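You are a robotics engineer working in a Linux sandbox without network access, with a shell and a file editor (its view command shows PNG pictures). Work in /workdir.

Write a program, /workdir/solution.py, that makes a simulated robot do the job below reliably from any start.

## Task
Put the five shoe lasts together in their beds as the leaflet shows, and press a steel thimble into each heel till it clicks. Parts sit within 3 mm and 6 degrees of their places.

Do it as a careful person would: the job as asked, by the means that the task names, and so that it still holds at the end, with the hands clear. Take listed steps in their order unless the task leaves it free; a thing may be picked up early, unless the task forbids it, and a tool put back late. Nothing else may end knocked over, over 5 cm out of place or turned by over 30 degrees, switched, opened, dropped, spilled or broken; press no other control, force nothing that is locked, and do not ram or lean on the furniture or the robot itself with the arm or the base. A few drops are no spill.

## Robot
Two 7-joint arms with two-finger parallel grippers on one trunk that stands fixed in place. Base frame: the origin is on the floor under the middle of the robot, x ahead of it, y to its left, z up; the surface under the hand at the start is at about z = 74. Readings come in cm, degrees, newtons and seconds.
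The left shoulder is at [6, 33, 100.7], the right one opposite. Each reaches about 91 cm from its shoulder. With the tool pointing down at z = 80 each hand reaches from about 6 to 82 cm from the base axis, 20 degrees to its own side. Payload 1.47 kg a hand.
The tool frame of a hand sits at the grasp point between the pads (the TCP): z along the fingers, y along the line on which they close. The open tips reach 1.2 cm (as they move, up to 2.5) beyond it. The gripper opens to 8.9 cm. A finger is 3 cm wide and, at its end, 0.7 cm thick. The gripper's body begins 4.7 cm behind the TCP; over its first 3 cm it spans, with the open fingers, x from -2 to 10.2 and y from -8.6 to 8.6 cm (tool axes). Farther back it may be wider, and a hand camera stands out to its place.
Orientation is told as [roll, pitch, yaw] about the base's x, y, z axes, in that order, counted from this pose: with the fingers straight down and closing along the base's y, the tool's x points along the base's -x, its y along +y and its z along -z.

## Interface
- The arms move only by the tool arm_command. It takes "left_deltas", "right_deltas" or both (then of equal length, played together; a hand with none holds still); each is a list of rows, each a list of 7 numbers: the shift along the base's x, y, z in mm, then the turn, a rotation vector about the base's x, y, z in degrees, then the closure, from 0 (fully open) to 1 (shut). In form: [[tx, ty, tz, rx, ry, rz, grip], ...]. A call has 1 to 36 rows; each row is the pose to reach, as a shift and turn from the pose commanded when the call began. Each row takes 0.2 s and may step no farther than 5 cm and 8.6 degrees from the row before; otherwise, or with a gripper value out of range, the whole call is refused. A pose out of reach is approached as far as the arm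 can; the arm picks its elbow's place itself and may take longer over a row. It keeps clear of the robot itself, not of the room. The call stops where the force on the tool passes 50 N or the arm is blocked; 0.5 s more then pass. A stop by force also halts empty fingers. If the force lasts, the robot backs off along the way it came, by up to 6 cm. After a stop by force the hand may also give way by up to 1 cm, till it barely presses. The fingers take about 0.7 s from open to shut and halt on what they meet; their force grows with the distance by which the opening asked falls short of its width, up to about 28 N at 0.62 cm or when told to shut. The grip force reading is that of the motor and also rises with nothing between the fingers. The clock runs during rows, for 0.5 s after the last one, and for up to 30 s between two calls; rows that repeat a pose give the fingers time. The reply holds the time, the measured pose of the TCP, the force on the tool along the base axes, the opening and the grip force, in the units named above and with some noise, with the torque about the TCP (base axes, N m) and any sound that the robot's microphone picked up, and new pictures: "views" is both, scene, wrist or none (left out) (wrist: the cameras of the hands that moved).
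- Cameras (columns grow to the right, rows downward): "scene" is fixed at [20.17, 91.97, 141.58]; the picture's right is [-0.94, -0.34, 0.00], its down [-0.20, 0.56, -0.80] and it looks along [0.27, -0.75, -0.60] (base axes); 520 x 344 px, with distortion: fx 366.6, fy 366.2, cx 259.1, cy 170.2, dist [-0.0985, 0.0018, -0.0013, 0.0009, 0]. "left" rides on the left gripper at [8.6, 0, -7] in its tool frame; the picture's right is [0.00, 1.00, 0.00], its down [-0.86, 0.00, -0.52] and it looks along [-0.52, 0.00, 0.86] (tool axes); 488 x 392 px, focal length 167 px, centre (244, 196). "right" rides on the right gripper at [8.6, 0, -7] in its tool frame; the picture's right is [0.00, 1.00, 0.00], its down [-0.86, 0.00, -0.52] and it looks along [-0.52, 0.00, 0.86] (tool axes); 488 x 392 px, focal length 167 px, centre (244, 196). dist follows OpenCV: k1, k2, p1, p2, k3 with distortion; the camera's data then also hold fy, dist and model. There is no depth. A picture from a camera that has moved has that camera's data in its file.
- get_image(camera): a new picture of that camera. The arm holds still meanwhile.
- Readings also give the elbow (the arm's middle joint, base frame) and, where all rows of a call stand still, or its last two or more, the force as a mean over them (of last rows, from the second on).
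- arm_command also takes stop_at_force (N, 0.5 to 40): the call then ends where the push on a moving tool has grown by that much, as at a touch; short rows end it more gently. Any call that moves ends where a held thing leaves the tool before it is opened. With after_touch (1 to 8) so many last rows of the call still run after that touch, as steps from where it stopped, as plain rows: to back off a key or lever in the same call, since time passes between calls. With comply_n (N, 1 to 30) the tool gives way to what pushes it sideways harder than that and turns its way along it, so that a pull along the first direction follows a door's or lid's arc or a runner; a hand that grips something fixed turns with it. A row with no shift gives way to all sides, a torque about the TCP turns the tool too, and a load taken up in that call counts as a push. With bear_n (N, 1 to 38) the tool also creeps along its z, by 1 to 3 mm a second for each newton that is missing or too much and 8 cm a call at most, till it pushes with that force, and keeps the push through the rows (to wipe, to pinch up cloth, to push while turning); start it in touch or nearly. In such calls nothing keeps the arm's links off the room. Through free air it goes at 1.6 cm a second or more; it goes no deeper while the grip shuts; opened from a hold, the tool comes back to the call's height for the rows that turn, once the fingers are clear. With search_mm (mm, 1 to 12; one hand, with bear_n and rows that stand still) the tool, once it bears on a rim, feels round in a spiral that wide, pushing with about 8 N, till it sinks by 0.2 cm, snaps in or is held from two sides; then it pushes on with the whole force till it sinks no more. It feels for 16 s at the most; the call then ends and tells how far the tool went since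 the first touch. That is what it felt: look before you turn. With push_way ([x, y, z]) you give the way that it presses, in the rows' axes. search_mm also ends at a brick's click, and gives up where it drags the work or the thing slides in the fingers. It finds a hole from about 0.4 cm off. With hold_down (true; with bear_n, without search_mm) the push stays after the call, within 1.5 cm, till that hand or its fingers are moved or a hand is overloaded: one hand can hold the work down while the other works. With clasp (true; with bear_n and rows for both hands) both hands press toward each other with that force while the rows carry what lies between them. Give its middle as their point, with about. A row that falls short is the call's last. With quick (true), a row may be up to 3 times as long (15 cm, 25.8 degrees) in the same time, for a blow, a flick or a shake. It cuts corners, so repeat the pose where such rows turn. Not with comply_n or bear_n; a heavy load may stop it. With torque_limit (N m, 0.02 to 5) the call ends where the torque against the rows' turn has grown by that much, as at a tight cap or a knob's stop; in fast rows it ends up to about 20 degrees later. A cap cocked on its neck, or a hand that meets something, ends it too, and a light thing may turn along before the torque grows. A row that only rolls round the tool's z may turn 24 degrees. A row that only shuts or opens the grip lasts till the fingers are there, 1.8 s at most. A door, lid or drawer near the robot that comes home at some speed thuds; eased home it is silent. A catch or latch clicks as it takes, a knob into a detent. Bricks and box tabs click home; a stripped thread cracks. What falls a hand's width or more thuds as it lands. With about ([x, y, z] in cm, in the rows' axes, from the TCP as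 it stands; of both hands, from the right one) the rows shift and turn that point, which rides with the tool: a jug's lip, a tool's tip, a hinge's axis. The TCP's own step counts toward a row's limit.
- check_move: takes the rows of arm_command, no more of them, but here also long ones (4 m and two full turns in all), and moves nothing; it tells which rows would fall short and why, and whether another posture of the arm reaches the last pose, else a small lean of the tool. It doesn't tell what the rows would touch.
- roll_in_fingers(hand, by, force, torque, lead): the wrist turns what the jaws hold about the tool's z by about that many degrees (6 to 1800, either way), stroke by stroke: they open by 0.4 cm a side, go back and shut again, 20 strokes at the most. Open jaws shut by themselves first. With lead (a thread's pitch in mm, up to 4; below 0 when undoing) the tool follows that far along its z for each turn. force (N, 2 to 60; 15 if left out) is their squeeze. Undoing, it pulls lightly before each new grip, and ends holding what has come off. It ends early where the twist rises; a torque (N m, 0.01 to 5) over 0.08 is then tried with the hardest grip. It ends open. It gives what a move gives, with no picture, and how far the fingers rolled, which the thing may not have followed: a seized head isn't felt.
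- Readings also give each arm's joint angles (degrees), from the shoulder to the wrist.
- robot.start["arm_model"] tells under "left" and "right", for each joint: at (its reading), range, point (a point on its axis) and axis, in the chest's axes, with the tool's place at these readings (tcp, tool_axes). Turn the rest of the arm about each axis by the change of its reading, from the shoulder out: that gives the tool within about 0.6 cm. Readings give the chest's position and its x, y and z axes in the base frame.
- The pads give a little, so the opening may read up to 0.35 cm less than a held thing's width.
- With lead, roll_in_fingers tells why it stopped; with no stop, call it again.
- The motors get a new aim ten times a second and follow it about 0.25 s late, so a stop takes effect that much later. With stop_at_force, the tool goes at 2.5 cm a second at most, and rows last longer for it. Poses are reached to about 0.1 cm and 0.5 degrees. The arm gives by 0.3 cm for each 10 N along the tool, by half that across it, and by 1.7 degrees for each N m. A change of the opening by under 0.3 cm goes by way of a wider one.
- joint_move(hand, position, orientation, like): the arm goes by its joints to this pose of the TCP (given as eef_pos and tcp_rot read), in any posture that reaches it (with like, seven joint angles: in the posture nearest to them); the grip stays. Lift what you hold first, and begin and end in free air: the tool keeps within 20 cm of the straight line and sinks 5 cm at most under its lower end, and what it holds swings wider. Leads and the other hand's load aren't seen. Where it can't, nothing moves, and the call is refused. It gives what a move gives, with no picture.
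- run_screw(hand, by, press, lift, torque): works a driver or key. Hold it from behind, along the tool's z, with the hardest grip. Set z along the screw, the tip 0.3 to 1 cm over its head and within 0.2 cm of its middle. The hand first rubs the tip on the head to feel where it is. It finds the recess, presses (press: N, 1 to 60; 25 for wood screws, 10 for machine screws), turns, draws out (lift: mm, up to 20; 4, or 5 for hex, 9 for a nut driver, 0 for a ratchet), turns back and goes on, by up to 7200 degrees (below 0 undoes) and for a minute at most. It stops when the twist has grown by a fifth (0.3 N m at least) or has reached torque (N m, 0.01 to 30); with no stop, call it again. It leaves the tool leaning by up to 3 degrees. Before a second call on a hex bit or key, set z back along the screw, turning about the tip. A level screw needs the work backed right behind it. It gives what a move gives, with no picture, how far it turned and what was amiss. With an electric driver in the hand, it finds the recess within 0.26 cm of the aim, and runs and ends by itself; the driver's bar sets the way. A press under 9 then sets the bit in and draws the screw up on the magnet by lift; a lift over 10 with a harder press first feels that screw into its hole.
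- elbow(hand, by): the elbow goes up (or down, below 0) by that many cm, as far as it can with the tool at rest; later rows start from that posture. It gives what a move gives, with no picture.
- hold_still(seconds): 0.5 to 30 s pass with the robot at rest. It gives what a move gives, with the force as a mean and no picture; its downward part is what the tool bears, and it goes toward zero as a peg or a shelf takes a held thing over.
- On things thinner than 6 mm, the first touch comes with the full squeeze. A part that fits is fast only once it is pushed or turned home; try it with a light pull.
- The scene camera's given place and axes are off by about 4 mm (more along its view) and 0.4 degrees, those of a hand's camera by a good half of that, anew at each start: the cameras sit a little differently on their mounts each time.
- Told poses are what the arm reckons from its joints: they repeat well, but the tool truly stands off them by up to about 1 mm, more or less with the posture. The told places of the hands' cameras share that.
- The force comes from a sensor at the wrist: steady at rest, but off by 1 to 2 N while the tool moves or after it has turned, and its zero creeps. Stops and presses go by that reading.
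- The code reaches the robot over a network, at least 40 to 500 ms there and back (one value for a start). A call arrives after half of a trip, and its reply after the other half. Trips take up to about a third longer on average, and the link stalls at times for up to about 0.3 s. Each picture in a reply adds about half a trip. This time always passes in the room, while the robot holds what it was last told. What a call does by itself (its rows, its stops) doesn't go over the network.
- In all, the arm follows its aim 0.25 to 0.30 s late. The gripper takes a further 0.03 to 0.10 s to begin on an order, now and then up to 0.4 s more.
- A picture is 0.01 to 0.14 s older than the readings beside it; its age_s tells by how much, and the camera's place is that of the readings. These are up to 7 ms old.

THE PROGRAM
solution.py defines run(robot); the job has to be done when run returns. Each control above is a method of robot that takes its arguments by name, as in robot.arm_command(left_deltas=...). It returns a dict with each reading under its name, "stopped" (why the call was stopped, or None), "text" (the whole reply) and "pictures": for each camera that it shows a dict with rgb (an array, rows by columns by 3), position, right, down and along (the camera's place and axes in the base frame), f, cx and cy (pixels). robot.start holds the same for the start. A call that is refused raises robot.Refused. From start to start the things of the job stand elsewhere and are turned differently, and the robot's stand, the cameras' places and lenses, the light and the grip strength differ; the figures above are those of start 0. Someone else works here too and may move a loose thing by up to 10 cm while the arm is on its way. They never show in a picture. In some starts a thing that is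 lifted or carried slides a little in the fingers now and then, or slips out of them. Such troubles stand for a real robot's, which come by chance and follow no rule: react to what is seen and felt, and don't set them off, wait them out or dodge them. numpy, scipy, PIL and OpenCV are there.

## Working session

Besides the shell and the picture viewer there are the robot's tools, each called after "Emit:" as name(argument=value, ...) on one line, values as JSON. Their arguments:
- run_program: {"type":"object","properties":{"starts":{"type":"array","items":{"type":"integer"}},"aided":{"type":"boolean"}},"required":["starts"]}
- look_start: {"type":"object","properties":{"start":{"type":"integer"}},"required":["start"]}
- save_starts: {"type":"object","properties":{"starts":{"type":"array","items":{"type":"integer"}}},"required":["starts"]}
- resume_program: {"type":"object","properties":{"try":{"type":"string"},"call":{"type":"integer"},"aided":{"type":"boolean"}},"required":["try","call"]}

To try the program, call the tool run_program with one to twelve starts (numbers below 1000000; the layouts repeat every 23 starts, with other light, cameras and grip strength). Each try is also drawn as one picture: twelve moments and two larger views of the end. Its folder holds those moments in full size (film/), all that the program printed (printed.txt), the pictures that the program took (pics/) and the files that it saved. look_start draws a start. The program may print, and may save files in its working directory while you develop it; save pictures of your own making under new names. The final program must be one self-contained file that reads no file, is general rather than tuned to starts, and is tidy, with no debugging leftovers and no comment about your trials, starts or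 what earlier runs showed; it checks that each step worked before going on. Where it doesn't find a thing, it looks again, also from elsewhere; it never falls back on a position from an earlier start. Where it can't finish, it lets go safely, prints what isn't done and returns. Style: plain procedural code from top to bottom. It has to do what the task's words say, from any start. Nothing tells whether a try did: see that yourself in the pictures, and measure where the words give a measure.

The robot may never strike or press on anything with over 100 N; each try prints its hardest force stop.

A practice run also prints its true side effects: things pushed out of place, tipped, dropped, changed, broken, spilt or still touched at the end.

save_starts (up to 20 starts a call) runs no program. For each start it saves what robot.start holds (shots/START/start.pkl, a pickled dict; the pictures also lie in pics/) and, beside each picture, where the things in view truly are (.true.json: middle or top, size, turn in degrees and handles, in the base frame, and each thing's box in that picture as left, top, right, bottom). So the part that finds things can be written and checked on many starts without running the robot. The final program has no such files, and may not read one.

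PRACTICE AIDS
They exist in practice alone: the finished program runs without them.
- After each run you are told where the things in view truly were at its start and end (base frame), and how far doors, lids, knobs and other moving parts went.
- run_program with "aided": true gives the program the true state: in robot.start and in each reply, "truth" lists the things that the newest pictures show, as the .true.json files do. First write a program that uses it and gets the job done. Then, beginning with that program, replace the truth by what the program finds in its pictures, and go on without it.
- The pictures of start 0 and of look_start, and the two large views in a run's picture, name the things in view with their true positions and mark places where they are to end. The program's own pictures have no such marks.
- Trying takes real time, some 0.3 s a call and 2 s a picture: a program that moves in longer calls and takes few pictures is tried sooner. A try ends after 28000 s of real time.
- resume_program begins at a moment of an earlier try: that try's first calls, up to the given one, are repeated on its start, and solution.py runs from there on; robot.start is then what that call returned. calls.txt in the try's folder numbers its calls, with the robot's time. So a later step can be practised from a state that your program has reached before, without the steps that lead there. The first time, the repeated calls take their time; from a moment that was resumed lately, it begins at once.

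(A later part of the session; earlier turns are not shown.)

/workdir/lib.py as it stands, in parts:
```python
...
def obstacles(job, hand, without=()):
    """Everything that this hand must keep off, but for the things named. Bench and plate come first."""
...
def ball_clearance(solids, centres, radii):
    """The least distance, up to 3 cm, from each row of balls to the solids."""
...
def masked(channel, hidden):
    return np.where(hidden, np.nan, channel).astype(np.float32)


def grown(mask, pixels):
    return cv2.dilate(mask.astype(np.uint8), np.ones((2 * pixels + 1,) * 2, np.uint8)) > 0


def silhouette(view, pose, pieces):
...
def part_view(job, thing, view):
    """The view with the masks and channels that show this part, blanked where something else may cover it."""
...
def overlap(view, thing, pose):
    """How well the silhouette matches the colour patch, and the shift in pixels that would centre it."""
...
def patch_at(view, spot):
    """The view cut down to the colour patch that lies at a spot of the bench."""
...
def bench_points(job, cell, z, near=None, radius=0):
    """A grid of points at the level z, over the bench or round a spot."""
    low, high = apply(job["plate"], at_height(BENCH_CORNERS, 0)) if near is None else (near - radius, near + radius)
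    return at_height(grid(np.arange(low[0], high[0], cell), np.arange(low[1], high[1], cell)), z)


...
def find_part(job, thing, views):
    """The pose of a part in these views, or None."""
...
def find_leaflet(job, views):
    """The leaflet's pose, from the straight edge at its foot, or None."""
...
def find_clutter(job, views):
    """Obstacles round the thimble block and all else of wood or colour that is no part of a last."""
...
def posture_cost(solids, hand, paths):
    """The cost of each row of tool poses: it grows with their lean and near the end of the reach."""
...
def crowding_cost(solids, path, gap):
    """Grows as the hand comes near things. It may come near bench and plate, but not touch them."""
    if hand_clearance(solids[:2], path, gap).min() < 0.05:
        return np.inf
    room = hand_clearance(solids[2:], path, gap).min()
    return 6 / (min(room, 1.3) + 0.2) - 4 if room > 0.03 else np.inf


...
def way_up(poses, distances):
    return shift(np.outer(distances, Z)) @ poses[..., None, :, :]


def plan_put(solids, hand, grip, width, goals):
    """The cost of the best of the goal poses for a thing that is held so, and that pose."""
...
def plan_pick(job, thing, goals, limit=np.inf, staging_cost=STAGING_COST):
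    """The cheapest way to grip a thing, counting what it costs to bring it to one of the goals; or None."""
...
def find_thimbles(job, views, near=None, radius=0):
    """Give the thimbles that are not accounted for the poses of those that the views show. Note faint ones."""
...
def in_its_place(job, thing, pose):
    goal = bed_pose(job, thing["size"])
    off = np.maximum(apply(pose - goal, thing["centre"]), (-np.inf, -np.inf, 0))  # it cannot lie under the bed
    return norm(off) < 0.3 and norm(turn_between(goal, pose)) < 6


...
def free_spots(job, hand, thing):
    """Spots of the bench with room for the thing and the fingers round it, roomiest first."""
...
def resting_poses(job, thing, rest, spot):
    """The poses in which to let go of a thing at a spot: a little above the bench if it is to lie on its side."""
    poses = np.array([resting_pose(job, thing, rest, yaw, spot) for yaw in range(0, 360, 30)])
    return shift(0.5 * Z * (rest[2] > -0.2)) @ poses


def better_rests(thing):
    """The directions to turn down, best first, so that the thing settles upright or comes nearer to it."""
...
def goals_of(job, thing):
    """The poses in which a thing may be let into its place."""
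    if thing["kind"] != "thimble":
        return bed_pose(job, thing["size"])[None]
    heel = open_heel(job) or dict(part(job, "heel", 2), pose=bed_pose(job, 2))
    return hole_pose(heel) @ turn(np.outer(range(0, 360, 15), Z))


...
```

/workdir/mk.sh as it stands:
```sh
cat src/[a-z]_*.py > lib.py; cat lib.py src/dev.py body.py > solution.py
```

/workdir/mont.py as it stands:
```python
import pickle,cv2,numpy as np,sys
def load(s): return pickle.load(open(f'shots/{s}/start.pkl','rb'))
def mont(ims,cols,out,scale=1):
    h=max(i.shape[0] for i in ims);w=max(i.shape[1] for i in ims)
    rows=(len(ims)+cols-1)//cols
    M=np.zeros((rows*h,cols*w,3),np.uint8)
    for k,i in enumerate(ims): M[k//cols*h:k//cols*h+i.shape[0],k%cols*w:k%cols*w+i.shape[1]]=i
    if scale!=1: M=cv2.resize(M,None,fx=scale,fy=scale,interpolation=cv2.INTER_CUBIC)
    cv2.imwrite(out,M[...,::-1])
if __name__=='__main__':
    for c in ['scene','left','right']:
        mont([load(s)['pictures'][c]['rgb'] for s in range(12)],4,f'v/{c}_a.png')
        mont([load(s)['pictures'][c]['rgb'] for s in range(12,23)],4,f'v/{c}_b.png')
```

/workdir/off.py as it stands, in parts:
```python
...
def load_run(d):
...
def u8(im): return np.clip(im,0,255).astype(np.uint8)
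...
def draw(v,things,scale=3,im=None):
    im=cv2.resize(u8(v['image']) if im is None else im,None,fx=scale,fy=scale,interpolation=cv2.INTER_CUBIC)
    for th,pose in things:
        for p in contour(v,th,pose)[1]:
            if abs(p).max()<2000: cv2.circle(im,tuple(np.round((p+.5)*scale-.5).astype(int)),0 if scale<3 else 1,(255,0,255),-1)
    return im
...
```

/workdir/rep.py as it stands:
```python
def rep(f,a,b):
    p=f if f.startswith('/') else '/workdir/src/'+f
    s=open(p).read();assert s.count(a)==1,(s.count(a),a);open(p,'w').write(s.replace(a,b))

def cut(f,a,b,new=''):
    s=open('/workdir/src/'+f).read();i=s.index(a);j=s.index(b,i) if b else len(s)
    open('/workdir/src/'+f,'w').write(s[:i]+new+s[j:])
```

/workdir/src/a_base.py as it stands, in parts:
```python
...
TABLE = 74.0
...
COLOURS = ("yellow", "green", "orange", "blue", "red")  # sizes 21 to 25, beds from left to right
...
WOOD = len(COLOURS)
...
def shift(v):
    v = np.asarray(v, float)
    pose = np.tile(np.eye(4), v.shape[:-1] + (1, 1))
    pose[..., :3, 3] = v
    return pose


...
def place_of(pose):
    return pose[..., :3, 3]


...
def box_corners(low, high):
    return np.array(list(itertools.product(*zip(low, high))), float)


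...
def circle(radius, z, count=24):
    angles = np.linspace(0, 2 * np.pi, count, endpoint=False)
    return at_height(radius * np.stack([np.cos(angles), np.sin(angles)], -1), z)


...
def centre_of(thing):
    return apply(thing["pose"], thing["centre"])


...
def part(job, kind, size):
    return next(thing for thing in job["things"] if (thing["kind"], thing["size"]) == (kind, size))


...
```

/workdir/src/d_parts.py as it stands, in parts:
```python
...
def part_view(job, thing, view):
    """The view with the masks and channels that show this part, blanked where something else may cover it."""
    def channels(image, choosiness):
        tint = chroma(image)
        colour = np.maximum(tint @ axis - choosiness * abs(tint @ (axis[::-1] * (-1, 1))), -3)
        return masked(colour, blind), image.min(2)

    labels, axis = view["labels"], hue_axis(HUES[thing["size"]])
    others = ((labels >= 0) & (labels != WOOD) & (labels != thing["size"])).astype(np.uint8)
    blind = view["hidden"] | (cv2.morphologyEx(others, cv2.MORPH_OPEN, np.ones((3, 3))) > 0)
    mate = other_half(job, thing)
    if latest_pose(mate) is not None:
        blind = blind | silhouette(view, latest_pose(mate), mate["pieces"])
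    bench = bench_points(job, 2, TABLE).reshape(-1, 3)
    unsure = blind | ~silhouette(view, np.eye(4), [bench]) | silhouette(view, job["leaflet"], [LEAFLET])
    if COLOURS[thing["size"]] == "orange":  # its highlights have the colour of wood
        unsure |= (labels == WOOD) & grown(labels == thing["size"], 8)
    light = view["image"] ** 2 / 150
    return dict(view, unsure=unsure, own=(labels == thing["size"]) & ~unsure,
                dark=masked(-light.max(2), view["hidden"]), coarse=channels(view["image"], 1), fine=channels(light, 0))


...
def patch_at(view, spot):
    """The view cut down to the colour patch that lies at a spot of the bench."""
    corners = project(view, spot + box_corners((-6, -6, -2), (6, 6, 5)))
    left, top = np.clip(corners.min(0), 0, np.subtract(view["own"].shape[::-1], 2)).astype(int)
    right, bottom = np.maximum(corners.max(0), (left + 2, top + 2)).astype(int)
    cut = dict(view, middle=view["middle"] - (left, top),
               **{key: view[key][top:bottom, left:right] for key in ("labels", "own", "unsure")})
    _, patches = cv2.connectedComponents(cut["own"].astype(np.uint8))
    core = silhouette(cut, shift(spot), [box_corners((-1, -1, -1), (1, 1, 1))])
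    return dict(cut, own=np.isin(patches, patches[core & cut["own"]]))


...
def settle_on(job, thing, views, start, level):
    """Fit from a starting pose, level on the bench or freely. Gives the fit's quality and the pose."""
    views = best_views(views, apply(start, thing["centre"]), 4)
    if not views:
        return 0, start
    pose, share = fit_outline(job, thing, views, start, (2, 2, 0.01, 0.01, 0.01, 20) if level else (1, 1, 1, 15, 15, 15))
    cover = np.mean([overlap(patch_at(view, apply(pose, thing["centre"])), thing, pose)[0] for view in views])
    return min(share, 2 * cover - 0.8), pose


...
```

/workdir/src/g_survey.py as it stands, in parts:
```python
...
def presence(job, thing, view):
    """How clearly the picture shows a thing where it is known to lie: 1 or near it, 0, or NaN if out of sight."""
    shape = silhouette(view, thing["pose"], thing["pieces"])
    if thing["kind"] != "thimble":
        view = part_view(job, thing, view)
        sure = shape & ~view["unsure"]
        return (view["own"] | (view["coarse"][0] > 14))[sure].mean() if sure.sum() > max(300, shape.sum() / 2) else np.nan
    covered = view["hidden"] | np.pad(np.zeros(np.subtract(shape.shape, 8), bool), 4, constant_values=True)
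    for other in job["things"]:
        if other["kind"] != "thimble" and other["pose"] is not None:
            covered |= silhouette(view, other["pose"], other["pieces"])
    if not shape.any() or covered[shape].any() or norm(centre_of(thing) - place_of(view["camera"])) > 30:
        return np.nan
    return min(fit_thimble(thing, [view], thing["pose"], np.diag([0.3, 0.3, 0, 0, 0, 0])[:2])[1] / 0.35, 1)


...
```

```bash
cd /workdir && cat src/h_work.py | tail -n +421; cat src/dev.py body_main.py body_drop.py; cat off.py; cat show.py; cat lg.sh
```

```text
        if plan:
            say("ROOM", other["name"])
            hold = pick_up(job, other, plan)
            if hold:
                set_down(job, hold, goals_of(job, other), spots)
            return True
    return False


def shift_last(job, heel):
    """Shift a last that is together, but not down in its bed, home by its heel. Failing that, take the heel off."""
    goals, forepart = goals_of(job, heel), other_half(job, heel)
    plan = plan_pick(job, heel, goals)
    near = norm(place_of(heel["pose"] - goals[0])) < 1.2 and not heel["shifted"]
    hold = plan and pick_up(job, heel, plan)
    if hold:
        heel["shifted"], heel["seated"] = near, False
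        if near:
            move_held(job, hold, goals[0] @ shift((-0.1, 0, LIFT)), speed=0.5, stop_at_force=6)
            feel_along(job, hold, goals[0], WAYS_IN["heel"][0][-2:], WAYS_IN["heel"][1])
            let_go(job, hold, HOVER)
            lose(heel)
        else:
            set_down(job, hold, goals)
        lose(forepart)


def advance(job, thing):
    """Bring a thing one move nearer to its place: into it, or to where it can be gripped better."""
    if thing["kind"] == "forepart" and joined(job, thing):
        shift_last(job, other_half(job, thing))
        return
    goals, tipped = goals_of(job, thing), tilt_of(thing["pose"]) > 35
    plan = (tipped and plan_righting(job, thing)) or plan_pick(job, thing, goals)
    if (plan is None or (thing["tries"] > 3 and not plan["direct"])) and make_room(job, thing, goals):
        return
    if plan is None:
        say("NO PLAN", thing["name"])
        lose(thing)
        return
    hold = pick_up(job, thing, plan)
    if hold is None:
        return
    hand = hold["hand"]
    _, goal = plan_put(obstacles(job, hand, [thing]), hand, hold["grip"], finger_gap(job, hand), goals)
    if goal is None or tipped or not plan["square"]:
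        set_down(job, hold, goals)
    elif not (seat_thimble if thing["kind"] == "thimble" else seat_part)(job, hold, goal):
        snagged = follow_hand(job, hold)
        set_down(job, hold, goals)
        if snagged:
            lose(thing)
            look_again(job, place_of(goal))


def next_thing(job):
    """The first thing in the leaflet's order that can be put in its place. Thimbles go from left to right."""
    foreparts, heels = ([part(job, kind, COLOURS.index(colour)) for colour in LEAFLET_ORDER]
                        for kind in ("forepart", "heel"))
    due = foreparts + [heel for heel, forepart in zip(heels, foreparts) if forepart["seated"]]
    if open_heel(job):
        due += sorted(thimbles(job), key=lambda thing: np.inf if thing["pose"] is None else -centre_of(thing)[1])
    return next((thing for thing in due if not (thing["seated"] or thing["missing"] or thing["tries"] >= TRIES)), None)


def assemble(job):
    """Put things into their places for as long as there is one to be found and worth another try."""
    for thing in job["things"]:
        thing["missing"] = False
    while True:
        for thing in job["things"]:
            if thing["pose"] is None and not thing["missing"]:
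                search(job, thing)
        thing = next_thing(job)
        if thing is None:
            return
        thing["tries"] += 1
        if thing["pose"] is not None:
            advance(job, thing)


def inspect(job):
    """Look over the lasts, and press again where no click was heard."""
    for size in (3, 1):
        look_again(job, place_of(bed_pose(job, size)))
    for heel in job["things"]:
        if heel["seated"] and heel["plugged"] and not heel["clicked"]:
            clicks = job["clicks"]
            press_home(job, "left", place_of(hole_pose(heel)))
            heel["clicked"] = job["clicks"] > clicks


def undone(job):
    parts = [thing for thing in job["things"] if thing["kind"] != "thimble"]
    return ([f"the {thing['name']} is not in its bed" for thing in parts if not thing["seated"]]
            + [f"no thimble has clicked into the {thing['name']}" for thing in parts
               if thing["kind"] == "heel" and not thing["clicked"]])


def run(robot):
    job = new_job(robot)
    if any(survey(job, overview) for overview in overviews(job)):
        for _ in range(3):
            assemble(job)
            inspect(job)
            if not undone(job):
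                break
        for hand in HANDS:
            park(job, hand)
    else:
        print("The plate with the beds was not found.")
    print("Not done: " + "; ".join(undone(job)) if undone(job) else "All five lasts are together, with their thimbles.")

# ---- development only
import pickle, time
SHOTS=[];TIMES={}
class Spy:
    def __init__(s,r): s.r=r; s.start=r.start; s.Refused=r.Refused; s.truth=r.start.get('truth'); s.n=0
    def __getattr__(s,name):
        def f(**k):
            t=time.time(); s.n+=1
            try: r=getattr(s.r,name)(**k)
            except s.Refused as e: print('REFUSED',name,e); raise
            finally: TIMES.setdefault(name,[]).append(time.time()-t)
            if r.get('stopped'): print('  [%d] stop:'%s.n,[r[h+'_eef_pos'] for h in HANDS if h+' hand' in r['stopped']],r['stopped'][8:90])
            for key in r:
                if 'heard' in key and r[key]: print('  [%d]'%s.n,key,r[key])
            if r.get('truth') and r.get('pictures'): s.truth=r['truth']
            return r
        return f
_make_view=make_view
def make_view(job,hand,picture):
    v=_make_view(job,hand,picture)
    SHOTS.append(dict(hand=hand,picture=picture,gap=v['gap'],truth=job['robot'].truth,tag=job.get('tag'),call=job['robot'].n)); v['n']=len(SHOTS)-1
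    return v
def dump(job=None):
    pickle.dump(SHOTS,open('shots.pkl','wb'))
    if job: pickle.dump({k:v for k,v in job.items() if k in('arm_offset','mount_error','plate')},open('job.pkl','wb'))
    print({k:(len(v),round(sum(v))) for k,v in TIMES.items()})
np.set_printoptions(precision=2,suppress=True,linewidth=200)
def say(*a): print(*[round(float(x),2) if isinstance(x,float) else {k:(round(float(v),2) if isinstance(v,float) else str(v)) for k,v in x.items()} if isinstance(x,dict) else x for x in a])
def report(job,th,tag):
    if th['pose'] is None: print('   shot',len(SHOTS)-1,tag,th['name'],'lost');return
    pts=th['points'];c=apply(th['pose'],(pts.min(0)+pts.max(0))/2)
    T=[t for t in job['robot'].truth or [] if t['name'].replace(' last','').replace('steel ','')==th['name']]
    SHOTS[-1].update(tag=tag,name=th['name'],pose=th['pose'])
    if T:
        t=min(T,key=lambda t:norm(c-t['centre']))
        print('   [%d] shot %d'%(job['robot'].n,len(SHOTS)-1),tag,th['name'],'est-true',c-t['centre'],'yaw %.1f/%.0f'%(angle_about(X,th['pose'][:3,0]*(1,1,0),Z),(t['yaw']+270)%360-180),'tilt %.1f/%s'%(tilt_of(th['pose']),t['tilt']),t['centre'])
    else: print('   [%d] shot %d'%(job['robot'].n,len(SHOTS)-1),tag,th['name'],c,'tilt %.1f'%tilt_of(th['pose']))
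_new_job=new_job;JOB=[]
def new_job(robot):
    JOB.append(_new_job(Spy(robot)));JOB[0]['tag']='sweep';return JOB[0]
_run=run
def run(robot):
    try:
        _run(robot)
    finally:
        job=JOB[0];dump(job);print(' '*1500)
        print('RESULT',undone(job),[t['tries'] for t in job['things']])
# practice harness: lets some things fall during a carry, to practise recovery
_carry=carry;DROPPED=set();RNG=None
def carry(job,hold,pose):
    global RNG
    if RNG is None: RNG=np.random.default_rng(int(job['robot'].start['pictures']['left']['rgb'].sum())%100000)
    th=hold['thing'];hand=hold['hand']
    if id(th) not in DROPPED:
        DROPPED.add(id(th))
        if RNG.random()<0.45:
            s=RNG.choice([0,0,.3,.6,1]);here=tool_pose(job,hand);goal=pose@np.linalg.inv(hold['grip'])
            if s==1: _carry(job,hold,pose)
            else:
                move_by(job,hand,RNG.uniform(4,6)*Z);move_by(job,hand,s*(place_of(goal)-place_of(here))*(1,1,0),RNG.normal(0,12,3))
            g=finger_gap(job,hand);set_gap(job,hand,g+1.5);move_by(job,hand,Z);set_gap(job,hand,0)
            print('HARNESS DROP',th['name'],s,place_of(tool_pose(job,hand)))
            follow_hand(job,hold);return None
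    return _carry(job,hold,pose)
_new_job=new_job;JOB=[]
def new_job(robot):
    JOB.append(_new_job(Spy(robot)));JOB[0]['tag']='sweep';return JOB[0]
_run=run
def run(robot):
    try:
        _run(robot)
    finally:
        job=JOB[0];dump(job);print(' '*1500)
        print('RESULT',undone(job),[t['tries'] for t in job['things']])
"""offline helpers"""
import pickle,numpy as np,cv2,os,time
os.system('sh mk.sh')
from lib import *
from mont import mont
np.set_printoptions(precision=2,suppress=True,linewidth=200)
class Fake:
    def __init__(s,st): s.start=st
def load_run(d):
    s=int(d.split('start')[-1])%23
    job=new_job(Fake(pickle.load(open(f'shots/{s}/start.pkl','rb'))))
    job.update(pickle.load(open(f'runs/{d}/job.pkl','rb')))
    views=[]
    for n,S in enumerate(pickle.load(open(f'runs/{d}/shots.pkl','rb'))):
        job['readings'][S['hand']+'_finger_gap']=S['gap']
        v=make_view(job,S['hand'],S['picture']);v.update(tag=S['tag'],truth=S['truth'],n=n,call=S['call'],name=S.get('name'),pose=S.get('pose'));views.append(v)
    return job,views
def truths(views):
    T={}
    for v in views:
        for t in v['truth'] or []: T[t['name'],tuple(np.round(t['centre']))]=t
    return list(T.values())
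def u8(im): return np.clip(im,0,255).astype(np.uint8)
RUNS=['007_start%d'%s for s in (0,3,5,16,21,11)]
def true_pose(thing,t):
    P=turn((t['yaw']+90)*Z);pts=thing['points'];c=(pts.min(0)+pts.max(0))/2
    p=np.array(t['centre'])-apply(P,c);p[2]=t['foot_top_z'][0]
    return shift(p)@P
def draw(v,things,scale=3,im=None):
    im=cv2.resize(u8(v['image']) if im is None else im,None,fx=scale,fy=scale,interpolation=cv2.INTER_CUBIC)
    for th,pose in things:
        for p in contour(v,th,pose)[1]:
            if abs(p).max()<2000: cv2.circle(im,tuple(np.round((p+.5)*scale-.5).astype(int)),0 if scale<3 else 1,(255,0,255),-1)
    return im
import lib;lib.say=lib.report=lambda *a:None
from off import *
import sys
ims=[];cols=int(os.environ.get('C',4));sc=int(os.environ.get('S',2))
for a in sys.argv[1:]:
    if 'start' in a: job,V=load_run(a);continue
    v=V[int(a)];th=[t for t in job['things'] if t['name']==v['name']][:1]
    im=draw(v,[(t,v['pose']) for t in th],sc)
    if not os.environ.get('FULL'): im=im[20*sc:300*sc,124*sc:364*sc].copy()
    cv2.putText(im,'%s %s'%(a,v['tag']),(4,16),0,.55,(255,0,255),2);ims.append(im)
mont(ims,cols,'v/a.png')
#!/bin/sh
# short log
for d in "$@"; do echo "== $d"; grep -v "shot.* \(held\|hover\|put\) \|^hold\|^plate\|^gap\|^check\|the force on the tool changed\|heard snap\|^hole\|^seat\|^press 8\|^ *$\|^lead \[0. 0. 0.\]\|^thimble 0.[012]\|^thimble 0.3[0-4 ]\|REFUSED" runs/$d/printed.txt | sed "s/{'cost': //; s/'hand': //; s/'opening': //; s/'width': //; s/'square': 'True', //; s/'direct': 'True'}//" | cut -c1-150; done
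```

```bash
cd /workdir && grep -n "orange heel" runs/023_start11/printed.txt | head -20; cat > t20.py <<'E'
from off import *
job,V=load_run('023_start11')
for v in V[:70]: print(v['n'],v['hand'],v['tag'],v['name'],v['call'],place_of(v['tool']))
E
python t20.py | sed -n 20,60p
```

```text
111:plan orange heel {'cost': 46.84, 'hand': 'left', 'opening': 8.9, 'width': 6.45, 'square': 'True', 'direct': 'False'} [ 0.49 -0.07 -0.87] [ 0.86 -0.13  0.5 ]
112:check orange heel -0.17 [0.01 0.04 0.  ]
113:   [184] shot 68 found orange heel est-true [ 0.1  -0.01  0.01] yaw -98.3/-98 tilt 0.0/0 [79.7, 4.3, 76.8]
114:plan orange heel {'cost': 46.84, 'hand': 'left', 'opening': 8.9, 'width': 6.45, 'square': 'True', 'direct': 'False'} [ 0.49 -0.07 -0.87] [ 0.86 -0.12  0.5 ]
115:check orange heel -0.09 [-0.02  0.04  0.  ]
116:   [194] shot 72 found orange heel est-true [ 0.09 -0.01 -0.  ] yaw -98.1/-98 tilt 0.0/0 [79.7, 4.3, 76.8]
117:plan orange heel {'cost': 46.84, 'hand': 'left', 'opening': 8.9, 'width': 6.45, 'square': 'True', 'direct': 'False'} [ 0.49 -0.07 -0.87] [ 0.86 -0.12  0.5 ]
118:check orange heel -0.11 [0.01 0.02 0.  ]
119:   [204] shot 76 found orange heel est-true [ 0.1  -0.01 -0.01] yaw -98.3/-98 tilt 0.2/0 [79.7, 4.3, 76.8]
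120:plan orange heel {'cost': 46.84, 'hand': 'left', 'opening': 8.9, 'width': 6.45, 'square': 'True', 'direct': 'False'} [ 0.49 -0.07 -0.87] [ 0.86 -0.12  0.5 ]
121:check orange heel -0.72 [-0.01  0.03  0.01]
122:   [214] shot 80 found orange heel est-true [ 0.1   0.01 -0.02] yaw -98.2/-98 tilt 0.0/0 [79.7, 4.3, 76.8]
123:plan orange heel {'cost': 46.84, 'hand': 'left', 'opening': 8.9, 'width': 6.45, 'square': 'True', 'direct': 'False'} [ 0.49 -0.07 -0.87] [ 0.86 -0.12  0.5 ]
124:check orange heel -0.71 [-0.01 -0.01  0.01]
125:   [224] shot 84 found orange heel est-true [0.08 0.   0.02] yaw -98.2/-98 tilt 0.0/0 [79.7, 4.3, 76.8]
126:plan orange heel {'cost': 46.84, 'hand': 'left', 'opening': 8.9, 'width': 6.45, 'square': 'True', 'direct': 'False'} [ 0.49 -0.07 -0.87] [ 0.86 -0.12  0.5 ]
127:check orange heel -0.12 [0.02 0.02 0.  ]
128:   [234] shot 88 found orange heel est-true [ 0.1  -0.01 -0.02] yaw -98.3/-98 tilt 0.1/0 [79.7, 4.3, 76.8]
129:plan orange heel {'cost': 46.84, 'hand': 'left', 'opening': 8.9, 'width': 6.45, 'square': 'True', 'direct': 'False'} [ 0.5  -0.07 -0.87] [ 0.86 -0.13  0.5 ]
130:check orange heel -0.73 [-0.02 -0.01  0.01]
19 left sweep None 43 [70.48 25.31 91.23]
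20 left sweep None 45 [70.46 12.3  91.18]
21 left sweep None 48 [58.48 10.7  87.16]
22 left sweep None 51 [55.46  6.7  85.18]
23 left sweep None 54 [56.47 12.77 85.15]
24 left hover orange forepart 57 [57.72 53.36 83.87]
25 left sweep None 59 [55.38 53.2  77.28]
26 left held orange forepart 62 [55.4  53.18 79.75]
27 left held orange forepart 66 [65.77  8.09 85.53]
28 left held orange forepart 68 [65.7   8.03 79.68]
29 left held orange forepart 71 [65.88  8.09 78.52]
30 left put orange forepart 74 [65.83  8.08 85.51]
31 left hover green forepart 77 [54.97 32.09 83.88]
32 left sweep None 79 [54.89 32.2  76.88]
33 left held green forepart 82 [54.88 32.17 79.37]
34 left held green forepart 85 [65.54 15.48 85.1 ]
35 left held green forepart 87 [65.45 15.45 79.25]
36 left held green forepart 90 [65.61 15.43 78.11]
37 left put green forepart 93 [65.5  15.45 85.1 ]
38 left hover yellow forepart 96 [76.99 24.61 83.87]
39 left sweep None 98 [77.88 26.75 77.36]
40 left held yellow forepart 101 [77.88 26.71 79.8 ]
41 left held yellow forepart 107 [ 47.22 -17.96  84.46]
42 left staged yellow forepart 112 [ 49.36 -17.08  84.04]
43 left hover yellow forepart 115 [ 48.55 -17.2   84.08]
44 left sweep None 117 [ 47.34 -17.84  77.2 ]
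45 left held yellow forepart 120 [ 47.31 -17.87  79.65]
46 left held yellow forepart 124 [65.25 22.85 85.38]
47 left held yellow forepart 126 [65.24 22.87 79.58]
48 left held yellow forepart 128 [65.28 22.85 78.46]
49 left put yellow forepart 131 [65.24 22.87 85.43]
50 left hover red forepart 134 [49.49 43.93 85.47]
51 left sweep None 136 [50.81 43.72 78.53]
52 left held red forepart 139 [50.79 43.77 81.05]
53 left held red forepart 143 [64.62 -6.65 86.64]
54 left held red forepart 145 [64.66 -6.64 80.85]
55 left held red forepart 149 [64.55 -6.65 79.68]
56 left put red forepart 152 [64.45 -6.61 86.67]
57 left hover blue forepart 155 [70.52 38.93 83.89]
58 left sweep None 157 [70.43 39.06 76.92]
59 left held blue forepart 160 [70.43 39.08 79.38]
```

```bash
cd /workdir && cat > t20.py <<'E'
from off import *
job,V=load_run('023_start11')
job['leaflet']=find_leaflet(job,V[2:24])
th=part(job,'heel',2)
th['pose']=V[68]['pose']
v=V[65]
pv=part_view(job,th,v)
pa=patch_at(pv,centre_of(th))
ims=[draw(v,[(th,th['pose'])],2)]
m=np.dstack([pv['own'],pv['unsure'],v['labels']==2]).astype(np.uint8)*255
ims.append(cv2.resize(m,None,fx=2,fy=2))
mont(ims,2,'v/a.png')
print(overlap(pa,th,th['pose']))
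E
python t20.py
```

```text
(np.float64(0.32017870439314966), array([ 8.98, -8.16]))
```

View /workdir/v/a.png

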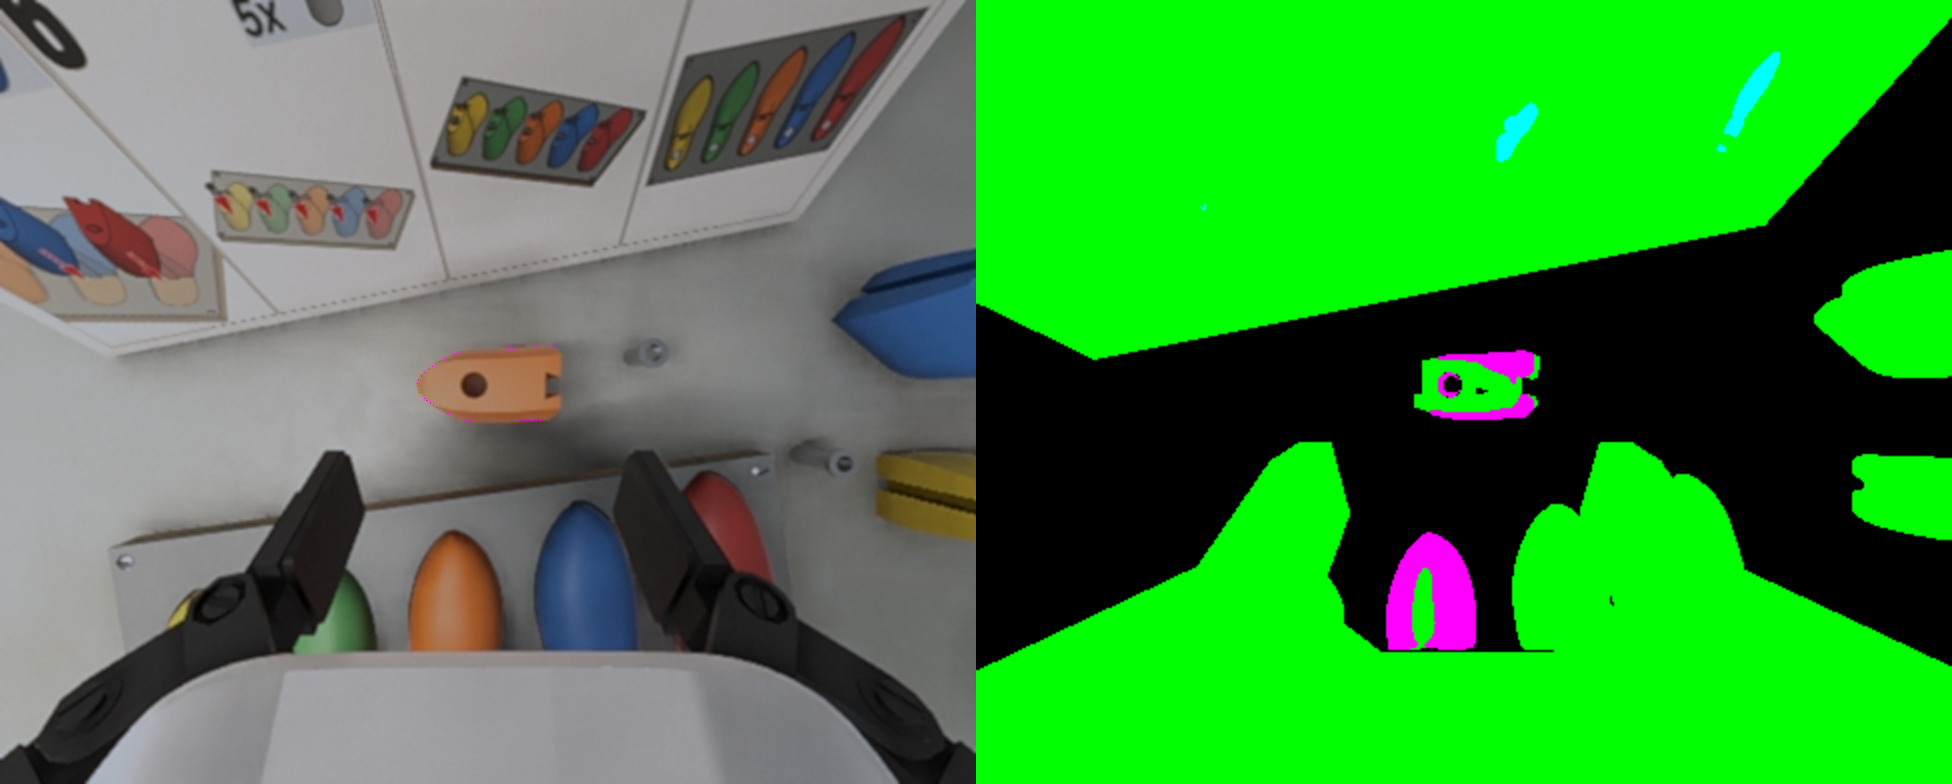

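```bash
cd /workdir && grep -n -B3 -A8 "plan green heel" runs/023_start20/printed.txt | head -70
```

```text
128-plate [ 0.01  0.02 -0.02] 61
129-seat orange heel 1 1.0 [-0.03  0.    0.  ] [ 0.   -0.   -0.53]
130-   [195] shot 72 put orange heel est-true [ 0.06 -0.01  0.  ] yaw -0.4/0 tilt 0.0/0 [59.3, 3.1, 78.0]
131:plan green heel {'cost': 46.38, 'hand': 'right', 'opening': 8.9, 'width': 6.18, 'square': 'True', 'direct': 'False'} [ 0.46  0.2  -0.87] [0.79 0.34 0.5 ]
132-check green heel 0.96 [0.07 0.01 0.  ]
133-   [198] shot 73 hover green heel est-true [ 0.12 -0.    0.01] yaw -66.8/-66 tilt 0.0/0 [79.9, -3.2, 76.8]
134-gap 6.24 6.24
135-hold 0.88 [ 0.03  0.02 -0.01] [-0.03  0.35 -0.03] 6.24
136-   [203] shot 75 held green heel est-true [ 0.17 -0.03  0.06] yaw -66.8/-67 tilt 0.3/0 [79.8, -3.2, 79.2]
137-staging inf None
138-  [204] stop: [[79.62, -3.44, 78.32]] in row 29 (right hand): the force on the tool changed by as much as was asked; the
139-   [213] shot 78 found green heel est-true [ 0.09 -0.04  0.01] yaw -66.9/-67 tilt 0.4/0 [79.9, -3.2, 76.8]
140:plan green heel {'cost': 46.38, 'hand': 'right', 'opening': 8.9, 'width': 6.18, 'square': 'True', 'direct': 'False'} [ 0.46  0.2  -0.87] [0.8  0.34 0.5 ]
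141-check green heel 0.95 [ 0.03  0.03 -0.  ]
142-   [216] shot 79 hover green heel est-true [0.13 0.   0.01] yaw -67.1/-67 tilt 0.4/0 [79.9, -3.2, 76.8]
143-gap 6.24 6.24
144-hold 0.9 [ 0.07  0.04 -0.01] [ 0.04 -0.01 -0.38] 6.24
145-   [221] shot 81 held green heel est-true [0.16 0.01 0.07] yaw -66.9/-67 tilt 0.3/0 [79.9, -3.2, 79.2]
146-staging inf None
147-  [222] stop: [[79.59, -3.47, 78.37]] in row 29 (right hand): the force on the tool changed by as much as was asked; the
148-   [231] shot 84 found green heel est-true [ 0.06 -0.02  0.02] yaw -67.2/-67 tilt 0.4/0 [80.0, -3.2, 76.8]
149:plan green heel {'cost': 46.38, 'hand': 'right', 'opening': 8.9, 'width': 6.18, 'square': 'True', 'direct': 'False'} [ 0.46  0.19 -0.87] [0.8  0.34 0.5 ]
150-check green heel 0.95 [0.03 0.   0.  ]
151-   [234] shot 85 hover green heel est-true [ 0.09 -0.02  0.02] yaw -67.1/-67 tilt 0.4/0 [80.0, -3.2, 76.8]
152-gap 6.19 6.19
153-hold 0.88 [0.03 0.07 0.03] [ 0.02  0.12 -0.01] 6.19
154-   [239] shot 87 held green heel est-true [ 0.16 -0.02 -0.02] yaw -67.2/-67 tilt 0.4/0 [80.0, -3.2, 79.3]
155-staging inf None
156-  [240] stop: [[79.66, -3.5, 78.32]] in row 29 (right hand): the force on the tool changed by as much as was asked; the
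157-   [249] shot 90 found green heel est-true [ 0.09 -0.05 -0.01] yaw -67.4/-67 tilt 0.5/0 [80.1, -3.2, 76.8]
158:plan green heel {'cost': 46.38, 'hand': 'right', 'opening': 8.9, 'width': 6.18, 'square': 'True', 'direct': 'False'} [ 0.46  0.19 -0.87] [0.8  0.33 0.5 ]
159-check green heel 0.97 [0.05 0.04 0.  ]
160-   [252] shot 91 hover green heel est-true [ 0.15 -0.02 -0.01] yaw -67.6/-67 tilt 0.5/0 [80.1, -3.2, 76.8]
161-gap 6.19 6.19
162-hold 0.89 [ 0.02  0.07 -0.01] [ 0.08 -0.05 -0.04] 6.19
163-   [257] shot 93 held green heel est-true [0.17 0.01 0.07] yaw -67.5/-67 tilt 0.4/0 [80.1, -3.2, 79.2]
164-staging inf None
165-  [258] stop: [[79.85, -3.48, 78.28]] in row 29 (right hand): the force on the tool changed by as much as was asked; the
166-   [267] shot 96 found green heel est-true [ 0.07 -0.06  0.05] yaw -67.7/-67 tilt 0.4/0 [80.2, -3.2, 76.8]
167:plan green heel {'cost': 46.38, 'hand': 'right', 'opening': 8.9, 'width': 6.18, 'square': 'True', 'direct': 'False'} [ 0.46  0.19 -0.87] [0.8  0.33 0.5 ]
168-check green heel 0.95 [ 0.05  0.01 -0.  ]
169-   [270] shot 97 hover green heel est-true [ 0.12 -0.05  0.05] yaw -67.8/-67 tilt 0.4/0 [80.2, -3.2, 76.8]
170-gap 6.24 6.24
171-hold 0.89 [-0.04 -0.01  0.02] [-0.18 -0.07  0.18] 6.24
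172-   [275] shot 99 held green heel est-true [ 0.1  -0.01 -0.  ] yaw -68.1/-68 tilt 0.3/0 [80.2, -3.3, 79.4]
173-staging inf None
174-  [276] stop: [[79.93, -3.53, 78.29]] in row 30 (right hand): the force on the tool changed by as much as was asked; the
175-   [285] shot 102 found green heel est-true [ 0.08 -0.1   0.  ] yaw -68.2/-68 tilt 0.3/0 [80.3, -3.2, 76.8]
176:plan green heel {'cost': 46.38, 'hand': 'right', 'opening': 8.9, 'width': 6.18, 'square': 'True', 'direct': 'False'} [ 0.46  0.18 -0.87] [0.8  0.32 0.5 ]
177-check green heel 0.95 [ 0.04 -0.02  0.  ]
178-   [288] shot 103 hover green heel est-true [ 0.13 -0.12  0.  ] yaw -68.5/-68 tilt 0.3/0 [80.3, -3.2, 76.8]
179-gap 6.24 6.24
180-hold 0.89 [ 0.07 -0.04  0.01] [ 0.25 -0.01 -0.31] 6.24
181-   [293] shot 105 held green heel est-true [ 0.11 -0.03 -0.  ] yaw -68.1/-68 tilt 0.3/0 [80.4, -3.2, 79.3]
182-staging inf None
183-  [294] stop: [[79.99, -3.54, 78.3]] in row 29 (right hand): the force on the tool changed by as much as was asked; the
184-   [303] shot 108 found green heel est-true [ 0.1  -0.09  0.02] yaw -68.5/-68 tilt 0.3/0 [80.4, -3.2, 76.8]
185:plan green heel {'cost': 46.38, 'hand': 'right', 'opening': 8.9, 'width': 6.18, 'square': 'True', 'direct': 'False'} [ 0.47  0.18 -0.87] [0.81 0.32 0.5 ]
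186-check green heel 0.95 [ 0.01 -0.03 -0.  ]
187-   [306] shot 109 hover green heel est-true [ 0.12 -0.12  0.02] yaw -68.5/-68 tilt 0.3/0 [80.4, -3.2, 76.8]
188-gap 6.19 6.19
189-hold 0.9 [0.07 0.05 0.03] [-0.15  0.14 -0.05] 6.19
190-   [311] shot 111 held green heel est-true [0.08 0.   0.04] yaw -68.6/-68 tilt 0.4/0 [80.5, -3.3, 79.2]
191-staging inf None
192-  [312] stop: [[80.13, -3.56, 78.33]] in row 29 (right hand): the force on the tool changed by as much as was asked; the
193-   [321] shot 114 found green heel est-true [ 0.09 -0.01  0.01] yaw -69.0/-68 tilt 0.5/0 [80.5, -3.3, 76.8]
194:plan green heel {'cost': 46.38, 'hand': 'right', 'opening': 8.9, 'width': 6.18, 'square': 'True', 'direct': 'False'} [ 0.47  0.18 -0.87] [0.81 0.31 0.5 ]
195-check green heel 0.96 [ 0.04 -0.01  0.  ]
196-   [324] shot 115 hover green heel est-true [ 0.13 -0.03  0.01] yaw -68.9/-68 tilt 0.5/0 [80.5, -3.3, 76.8]
197-gap 6.19 6.19
```

```bash
cd /workdir && cat >> off.py <<'E'
def state_at(d,n):
    """job as it was (roughly) at shot n, from the reported poses"""
    job,V=load_run(d)
    k=next(v['n'] for v in V if v['tag']!='sweep')
    S=V[2:k]
    job['leaflet']=find_leaflet(job,S)
    for th in job['things']:
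        if th['kind']!='thimble': th['pose']=find_part(job,th,S)
    job['clutter']=find_clutter(job,S);find_thimbles(job,S)
    for v in V[k:n+1]:
        for th in job['things']:
            if th['name']==v['name']!='thimble' and v['pose'] is not None:
                th['pose']=v['pose'];th['seated']=bool(in_its_place(job,th,v['pose']))
    return job,V
E
cat > t20.py <<'E'
from off import *
job,V=state_at('023_start20',75)
th=part(job,'heel',1);hand='right'
job['readings']['right_finger_gap']=6.24
grip=np.linalg.inv(V[75]['tool'])@th['pose']
solids=obstacles(job,hand,[th])
print(better_rests(th))
for spot in free_spots(job,hand,th):
    poses=resting_poses(job,th,(0,0,-1),spot)
    paths = way_up(poses @ np.linalg.inv(grip), (0, 1, 2.5, 4.5, 6.5))
    print(spot,posture_cost(solids, hand, paths[:, ::4]),np.array([crowding_cost(solids,p,7.24) for p in paths]))
    held=th['pose']
    for half in (poses[:6],poses[6:]):
        c,th['pose']=plan_put(solids,hand,grip,6.24,half)
        if c<np.inf: print(c,th['pose'][:3,0],{k:v for k,v in (plan_pick(job,th,goals_of(job,th)) or {}).items() if k!='pose'})
    th['pose']=held
E
python t20.py
```

```text
[array([-0., -0., -1.])]
[53.12 32.91 76.  ] [inf inf inf inf inf inf inf inf inf inf inf inf] [ 4.86  0.    4.03 15.24  3.1   0.    2.76   inf   inf   inf   inf   inf]
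[61.12 32.91 76.  ] [inf inf inf inf inf inf inf inf inf inf inf inf] [ 0.  0.  0.  0.  0.  0.  0.  0. inf inf inf  0.]
[55.12 38.91 76.  ] [inf inf inf inf inf inf inf inf inf inf inf inf] [ 0.    0.    0.    0.    0.    0.    0.   10.98   inf   inf   inf   inf]
[67.12 32.91 76.  ] [inf inf inf inf inf inf inf inf inf inf inf inf] [0. 0. 0. 0. 0. 0. 0. 0. 0. 0. 0. 0.]
[47.12 28.91 76.  ] [6.1 6.1 inf inf inf inf inf inf inf inf inf inf] [inf inf inf inf inf inf inf inf inf inf inf inf]
[53.12 44.91 76.  ] [inf inf inf inf inf inf inf inf inf inf inf inf] [4.86 0.   0.   0.71 2.25 0.   0.   0.    inf  inf  inf  inf]
```

```bash
cd /workdir && cat >> off.py <<'E'
def topmap(job,marks=(),name='v/a.png'):
    pts=bench_points(job,0.125,TABLE+1.4)
    room=ball_clearance(obstacles(job,None)[1:],pts[:,:,None],0)
    im=np.dstack([u8((room>0)*(130+room*40))]*3).copy()
    for m in marks:
        c=(np.array(m[:2])-pts[0,0,:2])/0.125
        cv2.circle(im,(int(c[1]),int(c[0])),6,(255,0,0),-1)
    im=im[::-1,::-1].copy();cv2.imwrite(name,im[...,::-1]);print('corner',pts[0,0],pts[-1,-1])
E
cat > t20.py <<'E'
from off import *
job,V=state_at('023_start20',75)
th=part(job,'heel',1);hand='right'
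topmap(job,free_spots(job,hand,th))
E
python t20.py
```

```text
corner [ 39.12 -43.09  75.4 ] [100.5   66.91  75.4 ]
```

View /workdir/v/a.png

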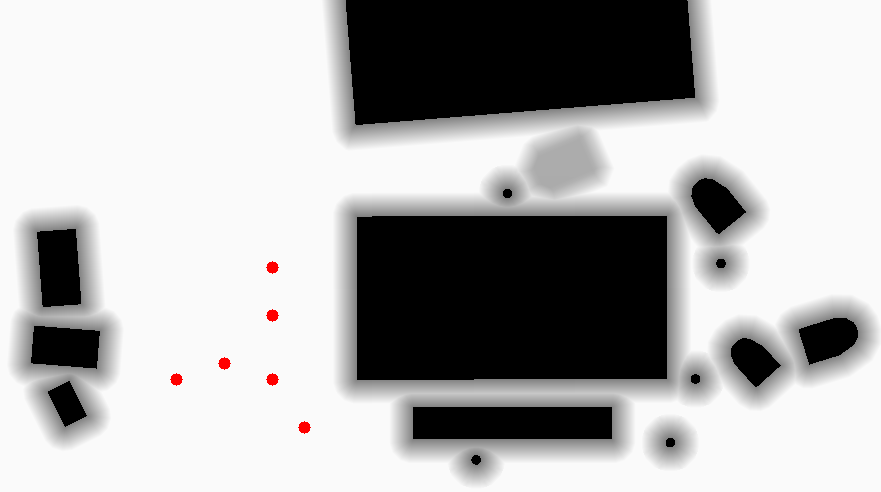

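```bash
cd /workdir && cp -r src src_v3 && cat rep.py && python - <<'E'
from rep import *
rep('src/d_parts.py','''    if COLOURS[thing["size"]] == "orange":  # its highlights have the colour of wood
        unsure |= (labels == WOOD) & grown(labels == thing["size"], 8)
    light = view["image"] ** 2 / 150
    return dict(view, unsure=unsure, own=(labels == thing["size"]) & ~unsure,
                dark=masked(-light.max(2), view["hidden"]), coarse=channels(view["image"], 1), fine=channels(light, 0))
''','''    light, coarse, own = view["image"] ** 2 / 150, channels(view["image"], 1), (labels == thing["size"]) & ~unsure
    glare = grown(own, 12) & ~own & (coarse[0] > 14)
    return dict(view, unsure=unsure | glare, own=own, glare=glare, coarse=coarse, fine=channels(light, 0),
                dark=masked(-light.max(2), view["hidden"]))
''')
rep('src/d_parts.py','''for key in ("labels", "own", "unsure")})
    _, patches = cv2.connectedComponents(cut["own"].astype(np.uint8))
    core = silhouette(cut, shift(spot), [box_corners((-1, -1, -1), (1, 1, 1))])
    return dict(cut, own=np.isin(patches, patches[core & cut["own"]]))''','''for key in ("labels", "own", "glare", "unsure")})
    _, patches = cv2.connectedComponents((cut["own"] | cut["glare"]).astype(np.uint8))
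    core = silhouette(cut, shift(spot), [box_corners((-1, -1, -1), (1, 1, 1))])
    return dict(cut, own=cut["own"] & np.isin(patches, patches[core]))''')
rep('src/d_parts.py','''    return min(share, 2 * cover - 0.8), pose''','''    return np.clip(2 * cover - 0.8, share - 0.25, share), pose''')
rep('src/g_survey.py','''        sure = shape & ~view["unsure"]
        return (view["own"] | (view["coarse"][0] > 14))[sure].mean() if''','''        sure = shape & (view["glare"] | ~view["unsure"])
        return (view["own"] | (view["coarse"][0] > 14))[sure].mean() if''')
E
cat t3.py; ls runs | tr '\n' ' '
```

```text
def rep(f,a,b):
    p=f if f.startswith('/') else '/workdir/src/'+f
    s=open(p).read();assert s.count(a)==1,(s.count(a),a);open(p,'w').write(s.replace(a,b))

def cut(f,a,b,new=''):
    s=open('/workdir/src/'+f).read();i=s.index(a);j=s.index(b,i) if b else len(s)
    open('/workdir/src/'+f,'w').write(s[:i]+new+s[j:])
from off import *
import sys
for r in sys.argv[1:] or RUNS:
    job,V0=load_run(r);T=truths(V0);V=[v for v in V0 if v['tag'] in('sweep','cal')];N={t['name'].replace(' last',''):t for t in T}
    job['leaflet']=find_leaflet(job,V);print(r)
    for th in job['things']:
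        t=time.time();th['pose']=find_part(job,th,V);tp=true_pose(th,N[th['name']])
        if th['pose'] is None: print('  ',th['name'],'NONE',np.array(th['quality']));continue
        e=centre_of(th)-apply(tp,th['centre'])
        if norm(e)>.12 or th['quality'][0]<.85 or len(th['quality'])>10: print('  ',th['name'],e,turn_between(tp,th['pose']),np.array(th['quality'])[:6],round(time.time()-t,1))
    job['clutter']=find_clutter(job,V);print('   clutter',[(list(np.round(c[2]-place_of(job['plate']),2)[:2].tolist()),round(float(c[3]),2)) for c in job['clutter']])
    G=thimble_guesses(job,V)
    C=np.array([t['centre'] for t in T if 'steel' in t['name']]);th=new_thing('thimble')
    for s,p in G[:8]:
        p,q=refine_thimble(job,th,best_views(V,place_of(p),4),p)
        c=apply(p,[0,0,1.4]);d=norm(C-c).min()
        print('   %.2f'%s,np.array(th['quality']),c-place_of(job['plate']),p[:3,2],'%.2f'%d,'OK' if d<1 else '')
003_start0 004_start0 005_start1 005_start2 006_start1 007_start0 007_start11 007_start16 007_start21 007_start3 007_start5 008_start4 008_start9 009_start10 009_start13 009_start17 009_start7 010_start10 010_start13 011_start10 011_start13 012_start10 012_start13 013_start0 013_start5 014_start5 015_start5 016_start5 017_start5 018_start5 019_start0 019_start5 020_start0 021_start5 022_start5 023_start11 023_start16 023_start19 023_start20 023_start21 023_start5 Traceback (most recent call last):
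  File "<stdin>", line 2, in <module>
  File "/workdir/rep.py", line 3, in rep
    s=open(p).read();assert s.count(a)==1,(s.count(a),a);open(p,'w').write(s.replace(a,b))
      ~~~~^^^
FileNotFoundError: [Errno 2] No such file or directory: '/workdir/src/src/d_parts.py'
```

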